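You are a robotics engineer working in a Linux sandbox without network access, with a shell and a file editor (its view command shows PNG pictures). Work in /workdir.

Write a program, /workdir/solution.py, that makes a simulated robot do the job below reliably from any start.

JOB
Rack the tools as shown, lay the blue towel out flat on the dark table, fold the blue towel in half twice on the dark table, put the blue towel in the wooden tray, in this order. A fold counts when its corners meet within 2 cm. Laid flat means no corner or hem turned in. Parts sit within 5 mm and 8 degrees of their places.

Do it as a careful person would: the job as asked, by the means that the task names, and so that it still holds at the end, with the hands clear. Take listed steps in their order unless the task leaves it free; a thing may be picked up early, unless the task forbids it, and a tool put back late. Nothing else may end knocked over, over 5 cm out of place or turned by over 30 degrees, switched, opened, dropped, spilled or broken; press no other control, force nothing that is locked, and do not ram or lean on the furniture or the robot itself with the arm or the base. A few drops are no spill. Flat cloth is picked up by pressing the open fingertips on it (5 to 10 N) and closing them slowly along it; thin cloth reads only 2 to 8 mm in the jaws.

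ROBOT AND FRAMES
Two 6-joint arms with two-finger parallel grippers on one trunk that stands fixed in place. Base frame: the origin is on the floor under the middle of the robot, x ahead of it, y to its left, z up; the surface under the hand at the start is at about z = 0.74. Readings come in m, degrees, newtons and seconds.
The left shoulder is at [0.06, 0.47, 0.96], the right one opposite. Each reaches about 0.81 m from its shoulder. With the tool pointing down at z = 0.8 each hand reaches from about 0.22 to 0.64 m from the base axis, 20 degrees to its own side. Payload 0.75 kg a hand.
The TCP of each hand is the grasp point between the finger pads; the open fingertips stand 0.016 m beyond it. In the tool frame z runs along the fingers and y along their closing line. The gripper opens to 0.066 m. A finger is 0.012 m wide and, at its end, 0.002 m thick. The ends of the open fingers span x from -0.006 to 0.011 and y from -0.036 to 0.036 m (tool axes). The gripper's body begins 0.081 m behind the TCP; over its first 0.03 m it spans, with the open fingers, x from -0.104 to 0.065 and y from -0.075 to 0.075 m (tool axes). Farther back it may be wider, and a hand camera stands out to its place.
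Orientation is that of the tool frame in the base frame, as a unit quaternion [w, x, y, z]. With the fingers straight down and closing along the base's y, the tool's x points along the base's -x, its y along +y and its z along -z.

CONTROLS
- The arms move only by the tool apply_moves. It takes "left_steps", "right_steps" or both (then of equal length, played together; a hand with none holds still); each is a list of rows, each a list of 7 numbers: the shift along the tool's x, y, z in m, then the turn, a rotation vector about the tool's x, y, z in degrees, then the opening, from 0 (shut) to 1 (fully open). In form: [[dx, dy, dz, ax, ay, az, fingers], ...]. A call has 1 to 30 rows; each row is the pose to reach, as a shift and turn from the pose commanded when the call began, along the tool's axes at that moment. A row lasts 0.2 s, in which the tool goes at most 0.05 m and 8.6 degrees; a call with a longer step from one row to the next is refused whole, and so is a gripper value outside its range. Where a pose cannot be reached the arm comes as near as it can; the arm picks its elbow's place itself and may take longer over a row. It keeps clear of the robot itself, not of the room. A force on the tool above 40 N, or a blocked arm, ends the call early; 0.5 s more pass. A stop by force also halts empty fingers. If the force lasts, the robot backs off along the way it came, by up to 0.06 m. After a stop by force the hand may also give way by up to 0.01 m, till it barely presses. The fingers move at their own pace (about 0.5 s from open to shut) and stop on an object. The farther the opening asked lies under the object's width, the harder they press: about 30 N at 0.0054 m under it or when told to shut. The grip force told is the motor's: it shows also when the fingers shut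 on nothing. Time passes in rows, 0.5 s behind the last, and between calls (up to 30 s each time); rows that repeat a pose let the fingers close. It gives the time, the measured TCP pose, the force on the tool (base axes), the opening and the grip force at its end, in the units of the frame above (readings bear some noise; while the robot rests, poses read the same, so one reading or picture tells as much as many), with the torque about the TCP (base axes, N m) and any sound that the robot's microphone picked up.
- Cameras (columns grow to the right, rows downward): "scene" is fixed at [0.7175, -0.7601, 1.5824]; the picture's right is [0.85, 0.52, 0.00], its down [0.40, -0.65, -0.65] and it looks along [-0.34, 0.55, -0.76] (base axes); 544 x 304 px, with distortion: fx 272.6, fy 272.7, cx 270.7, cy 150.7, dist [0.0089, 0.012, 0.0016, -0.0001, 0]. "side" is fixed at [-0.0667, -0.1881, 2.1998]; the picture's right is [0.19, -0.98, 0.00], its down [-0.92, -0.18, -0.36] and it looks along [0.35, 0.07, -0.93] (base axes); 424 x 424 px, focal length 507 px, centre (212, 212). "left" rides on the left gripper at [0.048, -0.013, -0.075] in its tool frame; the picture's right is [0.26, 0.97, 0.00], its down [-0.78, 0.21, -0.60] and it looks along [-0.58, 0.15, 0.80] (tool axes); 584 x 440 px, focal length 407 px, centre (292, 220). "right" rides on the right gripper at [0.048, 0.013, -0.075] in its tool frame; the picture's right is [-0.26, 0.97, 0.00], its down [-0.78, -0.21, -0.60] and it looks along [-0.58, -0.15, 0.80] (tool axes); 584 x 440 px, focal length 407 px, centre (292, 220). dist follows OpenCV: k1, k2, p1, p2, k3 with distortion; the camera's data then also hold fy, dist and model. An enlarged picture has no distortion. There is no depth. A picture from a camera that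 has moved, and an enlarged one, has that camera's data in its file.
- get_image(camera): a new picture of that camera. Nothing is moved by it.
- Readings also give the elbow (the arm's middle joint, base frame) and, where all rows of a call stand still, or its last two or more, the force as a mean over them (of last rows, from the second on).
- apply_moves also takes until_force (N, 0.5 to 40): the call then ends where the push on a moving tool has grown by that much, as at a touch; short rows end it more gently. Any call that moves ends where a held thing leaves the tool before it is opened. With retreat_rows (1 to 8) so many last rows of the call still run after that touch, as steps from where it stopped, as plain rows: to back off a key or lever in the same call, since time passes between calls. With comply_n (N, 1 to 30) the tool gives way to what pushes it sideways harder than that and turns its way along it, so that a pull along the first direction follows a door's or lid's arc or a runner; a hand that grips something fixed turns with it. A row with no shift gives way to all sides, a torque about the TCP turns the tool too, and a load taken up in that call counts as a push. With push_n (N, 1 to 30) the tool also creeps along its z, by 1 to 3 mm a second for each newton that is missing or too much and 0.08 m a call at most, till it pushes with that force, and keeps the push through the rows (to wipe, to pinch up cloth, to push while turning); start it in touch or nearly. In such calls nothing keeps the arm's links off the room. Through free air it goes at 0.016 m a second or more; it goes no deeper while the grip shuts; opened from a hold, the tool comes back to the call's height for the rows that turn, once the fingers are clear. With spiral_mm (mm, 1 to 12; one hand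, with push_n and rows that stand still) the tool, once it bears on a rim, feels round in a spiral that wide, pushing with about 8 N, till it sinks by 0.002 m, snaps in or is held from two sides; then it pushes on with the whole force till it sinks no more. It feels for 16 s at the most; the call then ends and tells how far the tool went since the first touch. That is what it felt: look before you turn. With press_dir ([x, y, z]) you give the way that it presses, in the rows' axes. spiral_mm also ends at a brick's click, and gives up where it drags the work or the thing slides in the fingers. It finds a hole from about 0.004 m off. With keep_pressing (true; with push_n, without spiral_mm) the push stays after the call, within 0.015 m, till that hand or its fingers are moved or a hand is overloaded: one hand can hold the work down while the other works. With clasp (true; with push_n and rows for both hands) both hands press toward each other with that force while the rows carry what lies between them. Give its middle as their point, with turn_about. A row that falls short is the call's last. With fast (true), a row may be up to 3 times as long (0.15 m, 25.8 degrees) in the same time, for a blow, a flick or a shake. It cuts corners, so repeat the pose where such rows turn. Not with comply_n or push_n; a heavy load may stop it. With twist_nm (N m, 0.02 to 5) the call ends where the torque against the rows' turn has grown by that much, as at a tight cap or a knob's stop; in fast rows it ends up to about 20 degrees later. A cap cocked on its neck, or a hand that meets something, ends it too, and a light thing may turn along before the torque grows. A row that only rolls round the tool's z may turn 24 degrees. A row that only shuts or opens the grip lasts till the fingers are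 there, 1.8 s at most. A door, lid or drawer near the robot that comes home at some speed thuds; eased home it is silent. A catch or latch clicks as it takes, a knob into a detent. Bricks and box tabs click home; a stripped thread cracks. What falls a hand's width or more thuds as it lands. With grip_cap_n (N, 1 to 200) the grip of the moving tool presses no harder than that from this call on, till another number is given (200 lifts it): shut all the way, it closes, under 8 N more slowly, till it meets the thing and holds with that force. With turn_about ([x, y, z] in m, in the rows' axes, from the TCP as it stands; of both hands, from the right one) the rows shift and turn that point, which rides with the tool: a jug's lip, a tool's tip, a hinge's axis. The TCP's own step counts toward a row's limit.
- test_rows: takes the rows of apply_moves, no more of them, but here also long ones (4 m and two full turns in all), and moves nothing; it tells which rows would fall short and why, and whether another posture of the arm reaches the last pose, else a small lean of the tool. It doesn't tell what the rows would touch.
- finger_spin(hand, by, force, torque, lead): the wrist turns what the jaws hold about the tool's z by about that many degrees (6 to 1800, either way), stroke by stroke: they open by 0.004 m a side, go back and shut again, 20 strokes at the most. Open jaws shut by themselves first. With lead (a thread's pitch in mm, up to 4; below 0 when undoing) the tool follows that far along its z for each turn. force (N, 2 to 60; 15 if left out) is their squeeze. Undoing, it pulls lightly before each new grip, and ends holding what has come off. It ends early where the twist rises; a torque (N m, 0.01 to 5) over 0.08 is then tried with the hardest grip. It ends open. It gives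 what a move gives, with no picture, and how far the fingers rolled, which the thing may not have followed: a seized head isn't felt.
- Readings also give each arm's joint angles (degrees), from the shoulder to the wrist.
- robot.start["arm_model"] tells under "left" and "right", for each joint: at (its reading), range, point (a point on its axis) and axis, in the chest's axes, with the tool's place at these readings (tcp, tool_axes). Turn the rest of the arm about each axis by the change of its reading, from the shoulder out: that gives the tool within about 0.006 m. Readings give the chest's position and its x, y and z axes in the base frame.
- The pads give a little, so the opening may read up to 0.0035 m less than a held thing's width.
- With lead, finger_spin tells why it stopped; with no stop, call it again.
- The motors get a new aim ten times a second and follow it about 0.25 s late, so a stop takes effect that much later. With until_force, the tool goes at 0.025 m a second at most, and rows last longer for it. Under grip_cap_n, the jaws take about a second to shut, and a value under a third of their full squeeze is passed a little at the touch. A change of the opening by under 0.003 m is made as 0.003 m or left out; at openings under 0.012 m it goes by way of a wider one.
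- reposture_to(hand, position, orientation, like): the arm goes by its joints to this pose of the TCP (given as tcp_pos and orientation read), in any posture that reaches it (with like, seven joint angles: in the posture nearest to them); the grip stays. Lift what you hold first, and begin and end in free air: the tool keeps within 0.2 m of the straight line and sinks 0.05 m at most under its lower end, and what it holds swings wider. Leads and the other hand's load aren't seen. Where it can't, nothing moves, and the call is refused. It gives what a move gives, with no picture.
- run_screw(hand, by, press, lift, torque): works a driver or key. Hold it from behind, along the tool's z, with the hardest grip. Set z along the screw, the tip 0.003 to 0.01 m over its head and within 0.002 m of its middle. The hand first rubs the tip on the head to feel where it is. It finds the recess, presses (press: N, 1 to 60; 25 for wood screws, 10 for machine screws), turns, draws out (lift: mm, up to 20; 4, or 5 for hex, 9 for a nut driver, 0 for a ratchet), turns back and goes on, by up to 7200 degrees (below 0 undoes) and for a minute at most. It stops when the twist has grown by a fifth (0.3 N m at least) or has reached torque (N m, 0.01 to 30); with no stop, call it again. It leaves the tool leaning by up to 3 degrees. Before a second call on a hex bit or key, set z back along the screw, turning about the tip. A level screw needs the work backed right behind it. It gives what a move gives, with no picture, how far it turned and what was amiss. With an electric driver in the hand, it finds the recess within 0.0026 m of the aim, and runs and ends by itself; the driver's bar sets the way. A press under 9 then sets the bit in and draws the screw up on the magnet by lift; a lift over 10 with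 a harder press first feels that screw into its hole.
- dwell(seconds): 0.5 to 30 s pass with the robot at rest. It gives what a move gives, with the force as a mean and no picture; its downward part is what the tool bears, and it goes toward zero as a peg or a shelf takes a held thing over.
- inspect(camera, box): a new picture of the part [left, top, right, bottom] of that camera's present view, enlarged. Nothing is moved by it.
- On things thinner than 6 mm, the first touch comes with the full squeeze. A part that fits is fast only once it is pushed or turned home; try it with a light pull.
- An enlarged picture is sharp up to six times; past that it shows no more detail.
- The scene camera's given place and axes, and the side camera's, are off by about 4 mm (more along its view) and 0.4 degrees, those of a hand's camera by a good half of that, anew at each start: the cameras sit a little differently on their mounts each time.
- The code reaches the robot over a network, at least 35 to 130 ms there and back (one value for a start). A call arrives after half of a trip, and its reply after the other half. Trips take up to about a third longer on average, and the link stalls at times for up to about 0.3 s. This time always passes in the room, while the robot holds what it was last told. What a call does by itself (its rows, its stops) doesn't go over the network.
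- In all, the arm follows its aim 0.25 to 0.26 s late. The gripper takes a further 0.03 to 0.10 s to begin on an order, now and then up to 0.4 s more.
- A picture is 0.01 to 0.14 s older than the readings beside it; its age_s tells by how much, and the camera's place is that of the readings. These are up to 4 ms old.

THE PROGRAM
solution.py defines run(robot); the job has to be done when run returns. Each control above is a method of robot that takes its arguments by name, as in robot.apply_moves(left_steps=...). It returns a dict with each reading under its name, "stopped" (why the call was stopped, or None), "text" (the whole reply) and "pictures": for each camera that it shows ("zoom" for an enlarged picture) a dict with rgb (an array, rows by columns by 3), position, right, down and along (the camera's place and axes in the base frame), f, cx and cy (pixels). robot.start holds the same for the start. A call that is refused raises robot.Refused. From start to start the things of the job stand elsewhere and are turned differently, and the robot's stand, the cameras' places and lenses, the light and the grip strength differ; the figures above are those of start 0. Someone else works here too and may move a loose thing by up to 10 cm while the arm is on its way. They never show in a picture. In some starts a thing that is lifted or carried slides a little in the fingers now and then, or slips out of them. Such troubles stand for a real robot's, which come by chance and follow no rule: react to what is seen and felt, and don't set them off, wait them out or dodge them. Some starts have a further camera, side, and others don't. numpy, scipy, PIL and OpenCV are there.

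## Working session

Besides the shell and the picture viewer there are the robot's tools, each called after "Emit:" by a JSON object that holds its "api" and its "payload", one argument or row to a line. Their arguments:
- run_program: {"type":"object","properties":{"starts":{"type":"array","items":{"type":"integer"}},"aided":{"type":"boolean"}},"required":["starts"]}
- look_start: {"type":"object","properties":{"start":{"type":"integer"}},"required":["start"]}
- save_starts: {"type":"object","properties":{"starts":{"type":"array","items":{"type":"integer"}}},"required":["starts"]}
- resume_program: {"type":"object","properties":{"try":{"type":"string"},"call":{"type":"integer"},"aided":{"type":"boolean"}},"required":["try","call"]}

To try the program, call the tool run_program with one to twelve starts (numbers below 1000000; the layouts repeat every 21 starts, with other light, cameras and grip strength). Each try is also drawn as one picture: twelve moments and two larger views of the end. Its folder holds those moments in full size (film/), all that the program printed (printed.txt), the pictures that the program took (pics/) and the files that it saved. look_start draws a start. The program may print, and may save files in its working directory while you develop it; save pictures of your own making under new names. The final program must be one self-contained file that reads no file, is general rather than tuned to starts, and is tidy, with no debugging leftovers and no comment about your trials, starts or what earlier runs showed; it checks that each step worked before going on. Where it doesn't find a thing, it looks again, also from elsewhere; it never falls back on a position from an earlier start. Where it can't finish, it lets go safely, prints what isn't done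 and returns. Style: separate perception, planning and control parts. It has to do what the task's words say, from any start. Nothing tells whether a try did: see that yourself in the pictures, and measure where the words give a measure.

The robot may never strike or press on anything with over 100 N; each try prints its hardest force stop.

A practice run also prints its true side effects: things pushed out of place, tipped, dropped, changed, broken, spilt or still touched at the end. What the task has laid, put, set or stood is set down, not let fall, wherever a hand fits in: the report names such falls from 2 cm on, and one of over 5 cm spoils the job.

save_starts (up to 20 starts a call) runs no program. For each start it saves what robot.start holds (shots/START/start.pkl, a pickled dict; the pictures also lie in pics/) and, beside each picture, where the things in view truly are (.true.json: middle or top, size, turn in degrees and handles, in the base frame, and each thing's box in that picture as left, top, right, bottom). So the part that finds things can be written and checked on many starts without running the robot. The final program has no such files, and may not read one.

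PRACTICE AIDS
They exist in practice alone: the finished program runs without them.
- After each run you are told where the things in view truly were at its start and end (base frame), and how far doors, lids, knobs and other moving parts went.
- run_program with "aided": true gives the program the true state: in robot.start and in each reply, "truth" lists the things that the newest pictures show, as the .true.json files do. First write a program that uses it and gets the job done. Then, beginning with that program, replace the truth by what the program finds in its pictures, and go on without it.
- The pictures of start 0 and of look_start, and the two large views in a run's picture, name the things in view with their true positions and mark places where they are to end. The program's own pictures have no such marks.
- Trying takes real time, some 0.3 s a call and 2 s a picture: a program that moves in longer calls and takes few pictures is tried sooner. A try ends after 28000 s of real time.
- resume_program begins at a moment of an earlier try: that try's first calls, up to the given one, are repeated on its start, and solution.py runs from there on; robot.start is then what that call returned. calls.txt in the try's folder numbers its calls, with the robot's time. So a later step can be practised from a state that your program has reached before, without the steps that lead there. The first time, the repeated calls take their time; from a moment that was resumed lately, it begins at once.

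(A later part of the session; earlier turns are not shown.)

```bash
cd /workdir; cat src/m_control.py src/g_planning.py
```

```text
# ======================================================================================
# Control: moving the arms
# ======================================================================================

class Arm:
    """What is known of one arm: its model, the joint angles last commanded and the latest readings."""

    def __init__(self, hand, start):
        self.hand = hand
        self.model = ArmModel(hand, start)
        self.take_readings(start)
        self.command = self.joints
        self.command_known = True
        self.grip = self.width

    def take_readings(self, reply):
        w, x, y, z = reply[self.hand + "_orientation"]
        self.read = Pose(np.array(reply[self.hand + "_tcp_pos"]), Rotation.from_quat([x, y, z, w]).as_matrix())
        self.angles = [float(angle) for angle in reply[self.hand + "_joint angles"]]
        self.force = np.array(reply.get(self.hand + "_mean force", reply[self.hand + "_force"]))
        self.width = reply[self.hand + "_gripper_width"]

    @property
    def joints(self):
        return self.model.true_joints(self.read, self.angles)

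    @property
    def command(self):
        """The true joint angles that the arm would have without the sag and friction of its joints."""
        return self._sent + self.model.errors[:6]

    @command.setter
    def command(self, q):
        self._sent = q - self.model.errors[:6]

    @property
    def pose(self):
        """Where the tool truly is."""
        return self.model.forward(self.joints)

    @property
    def aim(self):
        return self.model.forward(self.command)

    @property
    def fingertip(self):
        return self.pose.p + self.pose.R @ FINGERTIP

    def allowing_for_lag(self, target):
        """The aim that brings the tool to the target if it keeps its present lag."""
        pose, aim = self.pose, self.aim
        return Pose(target.p + aim.p - pose.p, aim.R @ pose.R.T @ target.R)

    def rows(self, path, grips):
        p, R = self.model.forward(self._sent)
        poses = self.model.forward(path - self.model.errors[:6])
        shifts, turns = (poses.p - p) @ R, to_rotvec(R.T @ poses.R)
        return np.column_stack([shifts, turns, np.clip(grips / MAX_OPENING, 0.0, 1.0)]).tolist()


def eased(count):
    """Fractions of a way for so many rows, with a gentle start and end."""
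    speed = np.minimum(np.minimum(np.arange(count) + 1, count - np.arange(count)), 2.5)
    return np.cumsum(speed) / speed.sum()


def resampled(path, fractions):
    return np.stack([np.interp(fractions, np.linspace(0.0, 1.0, len(path)), column) for column in path.T], -1)


class Body:
    """Both arms and the cameras. All poses and angles are true ones; the readings' errors are dealt with here."""

    ROW_TIME = 0.2

    def __init__(self, robot):
        self.robot = robot
        self.room = Room()
        self.arms = {hand: Arm(hand, robot.start) for hand in HANDS}
        self.models = {hand: arm.model for hand, arm in self.arms.items()}
        self.planners = {hand: Planner(self.arms[hand], self.arms[OTHER[hand]], self.room) for hand in HANDS}
        self.fixed_cameras = [name for name in robot.start["pictures"] if name not in HANDS]
        self.reply = robot.start

    def _call(self, name, **arguments):
        self.reply = getattr(self.robot, name)(**arguments)
        for arm in self.arms.values():
            arm.take_readings(self.reply)

    def look(self, camera):
        """A new view, with the robot's own parts marked as blocked."""
        picture = self.robot.get_image(camera=camera)["pictures"][camera]
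        view = View(picture, self.models[camera], self.arms[camera].width) if camera in HANDS else View(picture)
        for hand, arm in self.arms.items():
            if hand != camera:
                view.hide_balls(*arm.model.balls(arm.joints, arm.width))
        return view

    def wait(self, seconds):
        self._call("dwell", seconds=seconds)

    def play(self, rows, grips=None, **how):
        """Run rows of joint angles, the same number for each hand. Returns whether all of them were run."""
        count = len(next(iter(rows.values())))
        grips = {hand: np.broadcast_to((grips or {}).get(hand, self.arms[hand].grip), count) for hand in rows}
        for part in np.array_split(np.arange(count), -(-count // 30)):
            steps = {hand + "_steps": self.arms[hand].rows(rows[hand][part], grips[hand][part]) for hand in rows}
            self._call("apply_moves", **steps, **how)
            cut_short = bool(self.reply["stopped"]) or any("out of reach" in key for key in self.reply)
            for hand in rows:
                arm = self.arms[hand]
                arm.grip, arm.command = float(grips[hand][part[-1]]), rows[hand][part[-1]]
                if cut_short or "push_n" in how:
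                    arm.command, arm.command_known = arm.joints, False
            if cut_short:
                return False
        return True

    def follow(self, paths, speed=0.2, hold=0, grips=None, **how):
        """Lead the hands along their paths in step, at this speed at the most, and stay for some rows."""
        fine = np.linspace(0.0, 1.0, 129)
        costs = np.full(128, 1e-4)
        for hand, path in paths.items():
            q = resampled(path, fine)
            p, R = self.models[hand].forward(q)
            costs = np.max([costs, length(np.diff(p, axis=0)) / (speed * self.ROW_TIME), np.abs(np.diff(q, axis=0)).max(1) / 12.0,
                            length(to_rotvec(np.swapaxes(R[:-1], 1, 2) @ R[1:])) / 7.8], 0)
        count = int(np.ceil(costs.sum()))
        while np.diff(eased(count), prepend=0.0).max() * costs.sum() > 1.0:
            count += 1
        stations = np.interp(np.append(eased(count), [1.0] * hold) * costs.sum(), np.append(0.0, np.cumsum(costs)), fine)
        return self.play({hand: resampled(path, stations) for hand, path in paths.items()}, grips, **how)

    def glide(self, goals, speed=0.2, hold=0, grips=None):
        """Go straight to these postures."""
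        paths = {hand: self.models[hand].glide(self.arms[hand].command, goal) for hand, goal in goals.items()}
        return self.follow(paths, speed, hold, grips)

    def travel(self, goals, speed=0.2, hold=0, grips=None, gap=0.03, **how):
        """Go to these postures by free routes; both arms at once if they keep clear of each other that way."""
        for hand in goals:
            self.regain_command(hand)
        if len(goals) == 2:
            paths = {hand: self.planners[hand].route(goal, gap, other=False, **how) for hand, goal in goals.items()}
            apart = [self.planners["left"].clearance(paths["left"], other=other, **how) for other in (paths["right"], False)]
            if (apart[0] >= np.minimum(apart[1], min(apart[0][0], apart[0][-1], 0.03))).all():
                return self.follow(paths, speed, hold, grips)
        order = sorted(goals, key=lambda hand: -self.planners[hand].clearance(goals[hand], **how))
        return all([self.follow({hand: self.planners[hand].route(goals[hand], gap, **how)}, speed, hold, grips) for hand in order])

    def shift(self, aims, speed=0.1, hold=0, grips=None, **how):
        """Move the aims straight to poses nearby."""
        paths = {hand: self.models[hand].straight(self.arms[hand].command, aim) for hand, aim in aims.items()}
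        for hand, path in paths.items():
            if np.abs(np.diff(path, axis=0)).max() > 20.0:
                paths[hand] = self.models[hand].glide(self.arms[hand].command, path[-1])
        return self.follow(paths, speed, hold, grips, **how)

    def lift(self, hands, height, speed=0.1, **how):
        return self.shift({hand: raised(self.arms[hand].aim, height) for hand in hands}, speed, **how)

    def settle(self, targets, speed=0.08, **how):
        """Move so that the tools, not just their aims, come to the targets."""
        return self.shift({hand: self.arms[hand].allowing_for_lag(t) for hand, t in targets.items()}, speed, 1, **how)

    def set_grips(self, grips, rows=1, **how):
        """Open or shut the fingers evenly over so many rows, the arms at rest."""
        t = np.arange(1, rows + 1) / rows
        ramps = {hand: self.arms[hand].grip + t * (grip - self.arms[hand].grip) for hand, grip in grips.items()}
        return self.play({hand: np.tile(self.arms[hand].command, (rows, 1)) for hand in grips}, ramps, **how)

    def press(self, hand, force, rows, way=-UP, **how):
        """Creep this way till the tool pushes with that force."""
        arm = self.arms[hand]
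        return self.set_grips({hand: arm.grip}, rows, push_n=force, press_dir=(arm.aim.R.T @ way).tolist(), **how)

    def regain_command(self, hand):
        """In free air, give the arm an absolute pose again after a call that ended at an unknown one."""
        arm = self.arms[hand]
        if not arm.command_known:
            pose = raised(arm.read, 0.008)
            x, y, z, w = Rotation.from_matrix(pose.R).as_quat()
            try:
                self._call("reposture_to", hand=hand, position=pose.p.tolist(), orientation=[w, x, y, z], like=arm.angles)
            except self.robot.Refused:
                return
            arm.command, arm.command_known = arm.model.inverse(pose) + arm.model.errors[:6], True


# ======================================================================================
# Planning: free space, postures and routes
# ======================================================================================

class Solid:
    """An upright block with rounded edges; with no half sizes it is a cylinder."""

    def __init__(self, centre, top, half=(0.0, 0.0), yaw=0.0, radius=0.0):
        self.centre, self.top, self.half = np.array(centre[:2], float), top, np.array(half)
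        self.axes, self.radius = turn(2, yaw)[:2, :2], radius

    def ground_distance(self, points):
        beyond = np.abs((points[..., :2] - self.centre) @ self.axes) - self.half
        return length(np.maximum(beyond, 0.0)) + np.minimum(beyond.max(-1), 0.0) - self.radius

    def distance(self, points):
        aside, above = self.ground_distance(points), points[..., 2] - self.top
        return np.hypot(np.maximum(aside, 0.0), np.maximum(above, 0.0)) + np.minimum(np.maximum(aside, above), 0.0)


class Room:
    """The things that the arms have to keep clear of, by name."""

    def __init__(self):
        self.solids = {"base plate": [Solid((0.0, 0.0), 0.835, (0.185, 0.61))]}
        self.wall_y = 0.65

    def distance(self, points, ignore=()):
        nearest = self.wall_y - points[..., 1]
        for name, solids in self.solids.items():
            for solid in solids if name not in ignore else ():
                nearest = np.minimum(nearest, solid.distance(points))
        return nearest

    def free_ground(self, places, ignore=()):
        """How far places on the table are from any thing and from the table's front edge."""
        return np.minimum(self.distance(at_height(places, TABLE_Z), ignore), places[..., 0] - TABLE_FRONT)


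class Planner:
    """Chooses postures and routes for one arm. Postures are true joint angles, paths are arrays of them."""

    FINGERS = 2 * len(FINGER_BALLS)

    def __init__(self, arm, other_arm, room):
        self.arm, self.model, self.other_arm, self.room = arm, arm.model, other_arm, room
        self.load = np.zeros((0, 4))

    def clearance(self, q, opening=None, ignore=(), touch_table=False, other=None):
        """The least gap between the arm, with its load, and anything else.

        The other arm counts at its present posture, at the one given, or with other=False not at all.
        """
        centres, radii = self.model.balls(q, self.arm.grip if opening is None else opening)
        above_table = centres[..., 2] - radii - TABLE_Z
        gaps = np.minimum(self.room.distance(centres, ignore) - radii, 1.0)
        first = self.FINGERS if touch_table else 0
        gaps = np.minimum(gaps.min(-1), above_table[..., first:].min(-1))
        if len(self.load):
            tool = self.model.forward(q)
            load = tool.p[..., None, :] + self.load[:, :3] @ np.swapaxes(tool.R, -1, -2)
            gaps = np.minimum(gaps, (self.room.distance(load, ignore) - self.load[:, 3]).min(-1))
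        if other is not False:
            theirs, their_radii = self.other_arm.model.balls(self.other_arm.joints if other is None else other, self.other_arm.grip)
            apart = length(centres[..., ::2, None, :] - theirs[..., None, ::2, :]) - radii[::2, None] - their_radii[::2]
            gaps = np.minimum(gaps, apart.min((-1, -2)) - 0.02)
        return gaps

    def usable(self, poses):
        """Postures for the poses, and their ease; a nearly straight wrist counts as uneasy."""
        q = self.model.inverse(poses)
        return q, np.minimum(self.model.ease(q), np.abs(q[..., 4]) - 10.0)

    def choose(self, poses, cost, gap=0.03, **how):
        """Index and posture of the cheapest pose that the arm reaches with room to spare; None if there is none."""
        q, ease = self.usable(poses)
        cost = cost + 0.1 * np.maximum(12.0 - ease, 0.0)
        order = np.array([i for i in np.argsort(cost) if ease[i] > 0], int)
        for part in np.array_split(order, len(order) // 60 + 1):
            free = part[self.clearance(q[part], **how) >= gap]
            if len(free):
                return free[0], q[free[0]]
        return None

    def is_smooth(self, path):
        return self.model.ease(path).min() > -3.0 and np.abs(np.diff(path, axis=0)).max() < 20.0

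    def route(self, goal, gap=0.03, **how):
        """A path to the goal posture: straight if that is free, else over the things or round by the shoulder."""
        start = self.arm.command
        a, b = self.model.forward(start).p, self.model.forward(goal).p
        t = np.linspace(0.0, 1.0, 2 * PATH_POINTS)
        ends = np.minimum(self.clearance(np.array([start, goal]), **how), gap) - 0.004
        best = None
        for height, inward in ((0.0, 0.0), (0.95, 0.0), (1.02, 0.0), (1.10, 0.0), (1.02, 0.1), (1.10, 0.15), (1.2, 0.1)):
            up_a, up_b = (at_height(p, max(p[2], height)) for p in (a, b))
            middle = (up_a + up_b) / 2
            corners = np.array([a, up_a, middle + inward * at_height(unit((self.model.shoulder - middle)[:2]), 0.0), up_b, b])
            along = np.append(0.0, np.cumsum(length(np.diff(corners, axis=0)) + 1e-5))
            points = np.stack([np.interp(t * along[-1], along, c) for c in corners.T], -1)
            turning = np.clip((t * along[-1] - 0.6 * along[1]) / (0.4 * along[3] + 0.6 * (along[4] - along[1])), 0.0, 1.0)
            path = self.model.glide(start, goal, points, turning)
            if not self.is_smooth(path):
                continue
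            needed = np.minimum(gap - 0.004, np.minimum(ends[0] + 0.25 * length(points - a), ends[1] + 0.25 * length(points - b)))
            spare = (self.clearance(path, **how) - needed).min()
            if spare >= 0:
                return path
            if best is None or spare > best[0]:
                best = spare, path
        if best is None or best[0] < -0.6 * gap:
            raise Trouble("the %s arm finds no free way" % self.arm.hand)
        return best[1]

    def viewpoint(self, target, distance, pitch=15.0, yaw=None, avoid=()):
        """A posture that shows the target about so; sights near those to avoid cost more. None if out of reach."""
        heading = self.model.heading(target)
        yaws, pitches, distances = options(heading + np.arange(-120, 121, 15), np.arange(-5, 61, 5), np.array([0.85, 1.0, 1.2]) * distance)
        poses = self.model.looking_at(target, yaws, pitches, distances)
        cost = np.abs(pitches - pitch) / 12 + np.abs(distances / distance - 1.0) * 3 + np.abs(wrap(yaws - (heading if yaw is None else yaw))) / 90
        sights = unit(poses.p + poses.R @ self.model.mount.p - target)
        for place in avoid:
            cost += 6.0 * np.maximum(1.0 - length(sights - unit(place - target)) / 0.45, 0.0)
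        found = self.choose(poses, cost, gap=0.04, opening=MAX_OPENING)
        return None if found is None else found[1]
```

```bash
cd /workdir; cat src/b_views.py src/e_towel_sight.py src/p_survey.py
```

```text
# ======================================================================================
# Perception: views and calibration
# ======================================================================================

# One open finger's outline: (x, y, z) in the tool frame, y counted outward from its pad.
FINGER_SHAPE = np.array([[x, y, z] for z, xs, ys in ((0.017, (-0.007, 0.007), (0.0, 0.003)),
                                                     (-0.020, (-0.019, 0.019), (0.0, 0.013)),
                                                     (-0.050, (-0.029, 0.029), (0.0, 0.020)))
                         for x in xs for y in ys])


class Chart:
    """A level grid over the table; rows run along x and columns along y."""

    def __init__(self, low, high, step):
        self.low, self.step = np.array(low[:2], float), step
        self.shape = tuple(int(n) + 1 for n in np.round((np.array(high[:2]) - self.low) / step))

    @classmethod
    def around(cls, centre, radius, step):
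        return cls(np.asarray(centre)[:2] - radius, np.asarray(centre)[:2] + radius, step)

    def place(self, cells):
        return self.low + np.asarray(cells, float) * self.step

    def cell(self, xy):
        return (np.asarray(xy)[..., :2] - self.low) / self.step

    def places(self):
        return self.place(np.moveaxis(np.indices(self.shape), 0, -1))

    def sample(self, image, xy, outside=0.0):
        cells = np.moveaxis(self.cell(xy), -1, 0)
        return ndimage.map_coordinates(image.astype(np.float32), cells, order=1, cval=outside)


class View:
    """One picture with its camera. A hand camera's pose follows the calibration of its arm."""

    def __init__(self, picture, model=None, opening=MAX_OPENING):
        self.rgb = np.ascontiguousarray(picture["rgb"], np.uint8)
        self.K = np.array([[picture["f"], 0.0, picture["cx"] - 0.5],
                           [0.0, picture.get("fy", picture["f"]), picture["cy"] - 0.5], [0.0, 0.0, 1.0]])
        if "dist" in picture:
            self.rgb = cv2.undistort(self.rgb, self.K, np.array(picture["dist"], float))
        self.size = self.rgb.shape[1::-1]
        self.model, self.pose = model, camera_pose(picture)
        self.clear = np.ones(self.rgb.shape[:2], np.uint8)
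        if model is not None:
            self.joints = model.camera_joints(self.pose)
            self.update()
            self._hide_fingers(opening)

    def update(self):
        self.pose = self.model.true_camera(self.joints)
        self.tool = self.model.forward(self.joints + self.model.errors[:6])

    def _hide_fingers(self, opening):
        for side in (-1.0, 1.0):
            shape = (FINGER_SHAPE + [0.0, opening / 2, 0.0]) * [1.0, side, 1.0]
            self.hide(self.tool.p + shape @ self.tool.R.T, 8)

    def hide(self, points, margin=0):
        """Mark the outline of these points as blocked."""
        pixels, depth = self.project(points)
        if (depth > 0.005).sum() >= 3:
            hull = cv2.convexHull(np.clip(pixels[depth > 0.005], -5000, 5000).astype(np.int32))
            cv2.fillPoly(self.clear, [hull], 0)
            cv2.polylines(self.clear, [hull], True, 0, 2 * margin + 1)

    def hide_balls(self, centres, radii):
        pixels, depth = self.project(centres)
        for pixel, distance, radius in zip(pixels, depth, radii):
            if distance > radius and np.abs(pixel).max() < 5000:
                cv2.circle(self.clear, tuple(int(n) for n in pixel), int(self.K[0, 0] * (1.2 * radius + 0.005) / distance), 0, -1)

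    def project(self, points):
        c = (np.asarray(points) - self.pose.p) @ self.pose.R @ self.K.T
        return c[..., :2] / np.maximum(c[..., 2:], 1e-6), c[..., 2]

    def rays(self, pixels):
        """Directions in the camera's own axes, scaled to unit depth."""
        return at_height(pixels, 1.0) @ np.linalg.inv(self.K).T

    def on_level(self, pixels, z):
        d = self.rays(pixels) @ self.pose.R.T
        return self.pose.p + d * ((z - self.pose.p[2]) / d[..., 2])[..., None]

    def sample(self, image, pixels):
        """Values of a picture-sized array at these pixels; zero outside."""
        flat = np.asarray(pixels, np.float32).reshape(-1, 2)
        count = len(flat)
        grid = np.concatenate([flat, np.zeros((-count % 1024, 2), np.float32)]).reshape(-1, 1024, 2)
        values = cv2.remap(image, np.clip(grid, -9, 9999), None, cv2.INTER_LINEAR)
        return values.reshape((-1,) + image.shape[2:])[:count].reshape(np.shape(pixels)[:-1] + image.shape[2:])

    def sees(self, points):
        pixels, depth = self.project(points)
        return (self.sample(self.clear, pixels) > 0) & (depth > 0.01)

    def homography(self, chart, z):
        plane = np.array([[0.0, chart.step, chart.low[0]], [chart.step, 0.0, chart.low[1]], [0.0, 0.0, z]])
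        return self.K @ self.pose.R.T @ (plane - np.outer(self.pose.p, UP))

    def flatten(self, image, chart, z=TABLE_Z):
        """A picture-sized array as it would lie on the chart at this height."""
        return cv2.warpPerspective(image, self.homography(chart, z), chart.shape[::-1],
                                   flags=cv2.INTER_LINEAR | cv2.WARP_INVERSE_MAP)

    def steep_part(self, sine):
        """Mask of the clear pixels that look down at least this steeply."""
        rays = self.rays(np.moveaxis(np.indices(self.clear.shape)[::-1], 0, -1).astype(np.float32))
        return self.clear * (unit(rays) @ self.pose.R[2] < -sine)

    def coverage(self, chart, z=TABLE_Z, sine=0.25):
        """Which cells of the chart the view shows."""
        ahead = (at_height(chart.places(), z) - self.pose.p) @ self.pose.R[:, 2] > 0
        return (self.flatten(self.steep_part(sine) * 255, chart, z) > 250) & ahead


def masked_blur(image, mask, sigma):
    weight = mask.astype(np.float32)
    total = cv2.GaussianBlur(weight, (0, 0), sigma) + 1e-4
    if image.ndim == 3:
        weight, total = weight[..., None], total[..., None]
    return cv2.GaussianBlur(image * weight, (0, 0), sigma) / total


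def grain_map(view, chart):
    """The table's grain on the chart with even contrast, and the mask of where it is seen."""
    rgb = view.rgb.astype(np.float32)
    wood = (rgb[..., 0] > 1.08 * rgb[..., 2]).astype(np.uint8) * 255
    mask = view.coverage(chart, sine=0.45) & (view.flatten(wood, chart) > 128)
    mask = cv2.erode(mask.astype(np.uint8), np.ones((3, 3), np.uint8))
    shade = view.flatten(cv2.GaussianBlur(np.log(rgb[..., 1:].mean(2) + 10), (0, 0), 0.6), chart)
    grain = np.clip(masked_blur(shade, mask, 0.8) - masked_blur(shade, mask, 4.0), -0.08, 0.08)
    grain *= mask / np.sqrt(masked_blur(grain * grain, mask, 8.0) + 1e-5)
    return grain.astype(np.float16), mask


def match_grain(first, second, search, half=13):
    """Cells (column, row) of the same spots of grain in two maps, or None if they do not agree."""
    both = cv2.erode(first[1] & second[1], np.ones((2 * half - 5,) * 2, np.uint8))
    border = half + search + 1
    cells = np.argwhere(both[border:-border:12, border:-border:12]) * 12 + border
    pairs = []
    for r, c in cells[np.random.default_rng(0).permutation(len(cells))[:60]]:
        patch = first[0][r - half:r + half + 1, c - half:c + half + 1].astype(np.float32)
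        area = second[0][r - border + 1:r + border, c - border + 1:c + border].astype(np.float32)
        _, peak, _, (x, y) = cv2.minMaxLoc(cv2.matchTemplate(area, patch, cv2.TM_CCORR) / patch.size)
        if peak < 0.3 or not (0 < x < 2 * search and 0 < y < 2 * search):
            continue
        s = cv2.matchTemplate(area[y - 1:y + 2 * half + 2, x - 1:x + 2 * half + 2], patch, cv2.TM_CCOEFF_NORMED)
        mixed = (s[2, 2] + s[0, 0] - s[0, 2] - s[2, 0]) / 4
        curvature = np.array([[s[1, 2] - 2 * s[1, 1] + s[1, 0], mixed], [mixed, s[2, 1] - 2 * s[1, 1] + s[0, 1]]])
        if s[1, 1] < 0.5 or np.linalg.eigvalsh(curvature).max() > -0.01:
            continue
        rest = -np.linalg.solve(curvature, [(s[1, 2] - s[1, 0]) / 2, (s[2, 1] - s[0, 1]) / 2])
        if np.abs(rest).max() <= 1:
            pairs.append([(c, r), (c + x - search + rest[0], r + y - search + rest[1])])
    if len(pairs) < 9:
        return None
    pairs = np.array(pairs, float)
    _, agree = cv2.findHomography(pairs[:, 0], pairs[:, 1], cv2.RANSAC, 1.2)
    return pairs[agree[:, 0] > 0] if agree is not None and agree.sum() >= 9 else None


def calibrate(models, views):
    """Fit both arms' errors so that all hand views agree on the table's grain.

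    Returns the number of agreeing matches for each hand.
    """
    chart = Chart((0.19, -0.80), (1.05, 0.80), 0.00125)
    spread = np.tile([4.0] * 6 + [0.002] * 3 + [0.25] * 3, 2)
    of_hand = [np.array([v.model.hand == hand for v in views]) for hand in HANDS]
    joints = np.array([v.joints for v in views])
    counts = {hand: 0 for hand in HANDS}
    for search, scales in ((56, (30.0, 10.0, 3.0, 1.0)), (16, (3.0, 1.0, 0.5)), (4, (0.5, 0.4))):
        maps = [grain_map(v, chart) for v in views]
        owners, rays = [], []
        for i in range(len(views)):
            for j in range(i):
                overlap = (maps[i][1][::8, ::8] & maps[j][1][::8, ::8]).sum()
                pairs = match_grain(maps[i], maps[j], search) if overlap > 80 else None
                if pairs is not None:
                    spots = at_height(chart.place(pairs[..., ::-1]), TABLE_Z)
                    rays.append(np.stack([views[k].rays(views[k].project(spots[:, n])[0])
                                          for n, k in enumerate((i, j))], 1))
                    owners += [(i, j)] * len(pairs)
        if not owners:
            break
        owners, rays = np.array(owners), np.concatenate(rays)

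        def residuals(x):
            places, axes = np.zeros((len(views), 3)), np.zeros((len(views), 3, 3))
            for hand, mine, errors in zip(HANDS, of_hand, x.reshape(2, 12)):
                places[mine], axes[mine] = models[hand].true_camera(joints[mine], errors)
            d = np.einsum("nkij,nkj->nki", axes[owners], rays)
            depth = (TABLE_Z - places[owners, 2]) / d[..., 2]
            spots = places[owners, :2] + d[..., :2] * depth[..., None]
            misses = (spots[:, 0] - spots[:, 1]) * (views[0].K[0, 0] / depth.mean(1))[:, None]
            return np.concatenate([misses.ravel(), 2.0 * x / spread])

        x = np.concatenate([models[hand].errors for hand in HANDS])
        for scale in scales:
            x = gauss_newton(residuals, x, spread * 1e-3, 3, scale, 2 * len(owners))
        agree = length(residuals(x)[:2 * len(owners)].reshape(-1, 2)) < 1.0
        for hand, mine, errors in zip(HANDS, of_hand, x.reshape(2, 12)):
            models[hand].errors = errors
            counts[hand] = int((agree & mine[owners].all(1)).sum())
        for view in views:
            view.update()
    return counts


# ======================================================================================
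# Perception: the towel
# ======================================================================================

TOWEL_LONG, TOWEL_SHORT = 0.36, 0.25
TOWEL_DIAGONAL = float(np.hypot(TOWEL_LONG, TOWEL_SHORT))
CLOTH_Z = TABLE_Z + 0.002


def disc(radius):
    return cv2.getStructuringElement(cv2.MORPH_ELLIPSE, (2 * int(round(radius)) + 1,) * 2)


def largest_part(mask):
    labels, count = ndimage.label(mask)
    return labels == 1 + np.argmax(np.bincount(labels.ravel())[1:]) if count else mask > 0


def warmth(view):
    """Logarithm of red over blue at each pixel."""
    rgb = cv2.GaussianBlur(view.rgb.astype(np.float32), (0, 0), 0.6) + 8.0
    return np.log(rgb[..., 0] / rgb[..., 2])


def blue_part(view):
    rgb = cv2.GaussianBlur(view.rgb.astype(np.float32), (0, 0), 1.0)
    blue = (warmth(view) < -0.1) & (rgb[..., 2] > rgb[..., 1]) & (rgb[..., 2] > 35)
    return cv2.morphologyEx(blue.astype(np.uint8), cv2.MORPH_OPEN, disc(1))


def cloth_part(view, distance):
    """Pixels of the towel, white stripes and hem included, where it lies about so far off against the table."""
    per_metre = view.K[0, 0] / distance
    blue, warm = blue_part(view), warmth(view)
    body = cv2.morphologyEx(blue, cv2.MORPH_CLOSE, disc(0.008 * per_metre))
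    near = cv2.dilate(body, disc(0.010 * per_metre))
    stripes = (cv2.erode(body - blue, disc(1)) & view.clear) > 0
    ground = ((cv2.dilate(near, disc(0.015 * per_metre)) - near) & view.clear) > 0
    if stripes.sum() < 20 or ground.sum() < 20:
        return body
    pale = warm < (np.median(warm[stripes]) + np.median(warm[ground])) / 2
    return cv2.morphologyEx(body | (near & pale), cv2.MORPH_OPEN, disc(1))


Corner = namedtuple("Corner", "place inward angle")
Rectangle = namedtuple("Rectangle", "centre axes size")


class TowelMap:
    """The towel's outline on the table, from one or more views."""

    def __init__(self, views, z=CLOTH_Z, chart=Chart((0.20, -0.90), (1.0, 0.55), 0.0015)):
        self.views, self.chart = views, chart
        votes, weights = np.zeros((2,) + chart.shape, np.float32)
        places = chart.places()
        for view in views:
            height = view.pose.p[2] - z
            weight = view.coverage(chart, z, 0.5) * (height ** 2 / (height ** 2 + length(places - view.pose.p[:2]) ** 2)) ** 4
            votes += weight * view.flatten(cloth_part(view, 1.15 * height) * 255, chart, z) / 255.0
            weights += weight
        self.seen = weights > 0
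        self.mask = ndimage.binary_fill_holes(largest_part(votes > 0.55 * weights))
        self.area = self.mask.sum() * chart.step ** 2
        self.found = self.area > 0.001
        if self.found:
            contour = max(cv2.findContours(self.mask.astype(np.uint8), cv2.RETR_EXTERNAL, cv2.CHAIN_APPROX_NONE)[0], key=len)
            self.outline = chart.place(contour[:, 0, ::-1])
            self.centre = places[self.mask].mean(0)

    def unseen_rim(self):
        """Places next to the outline that no view shows."""
        rim = cv2.dilate(self.mask.astype(np.uint8), disc(5)) > 0
        return self.chart.place(np.argwhere(rim & ~self.seen))

    def around(self, places, radius=0.03):
        """Within the radius of each place: the share of cloth, the way toward it and the share that is seen."""
        offsets = (np.argwhere(disc(8)) - 8) * radius / 8
        spots = np.asarray(places)[..., None, :] + offsets
        cloth = self.chart.sample(self.mask, spots)
        return cloth.mean(-1), unit(cloth @ offsets), self.chart.sample(self.seen, spots).mean(-1)

    def tips(self):
        """The pointed places of the outline that are in full view, sharpest first."""
        share, inward, seen = self.around(self.outline)
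        share = ndimage.gaussian_filter1d(share, 1.5, mode="wrap")
        peaks = (share == ndimage.minimum_filter1d(share, int(0.04 / self.chart.step), mode="wrap")) & (share < 0.42) & (seen > 0.8)
        return sorted((Corner(self.outline[i], inward[i], 360.0 * share[i]) for i in np.flatnonzero(peaks)), key=lambda c: c.angle)

    def tip_near(self, place, reach):
        return min((c for c in self.tips() if length(c.place - place) < reach), key=lambda c: length(c.place - place), default=None)

    def rectangle(self):
        """The smallest rectangle round the outline; its first axis is the longer one."""
        centre, size, angle = cv2.minAreaRect(self.outline.astype(np.float32))
        if size[0] < size[1]:
            size, angle = size[::-1], angle + 90.0
        return Rectangle(np.array(centre), turn(2, angle)[:2, :2].T, np.array(size))


# ======================================================================================
# Control: first look round
# ======================================================================================

# Views for the calibration and the first search: spot on the table (y toward the hand's own
# side), yaw (toward that side), pitch, distance and lean.
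SURVEY = (((0.46, 0.06), -55.0, 32.0, 0.42, 0.0),
          ((0.47, 0.16), -100.0, 18.0, 0.38, 10.0),
          ((0.42, 0.36), -120.0, 12.0, 0.38, -10.0),
          ((0.58, 0.26), -25.0, 28.0, 0.40, 12.0),
          ((0.38, 0.22), -20.0, 2.0, 0.34, -12.0),
          ((0.45, 0.44), 35.0, 15.0, 0.38, 0.0),
          ((0.55, 0.46), 0.0, 26.0, 0.40, -12.0))


def survey(body):
    """Look over the table with both hands and calibrate the arms on those views."""
    views = []
    for (x, y), yaw, pitch, distance, lean in SURVEY:
        goals = {hand: model.inverse(model.looking_at((x, SIDE[hand] * y, TABLE_Z), SIDE[hand] * yaw, pitch, distance, SIDE[hand] * lean))
                 for hand, model in body.models.items()}
        body.glide(goals, hold=2, grips=dict.fromkeys(HANDS, MAX_OPENING))
        views += [body.look(hand) for hand in HANDS]
    matches = calibrate(body.models, views)
    return views, matches
```

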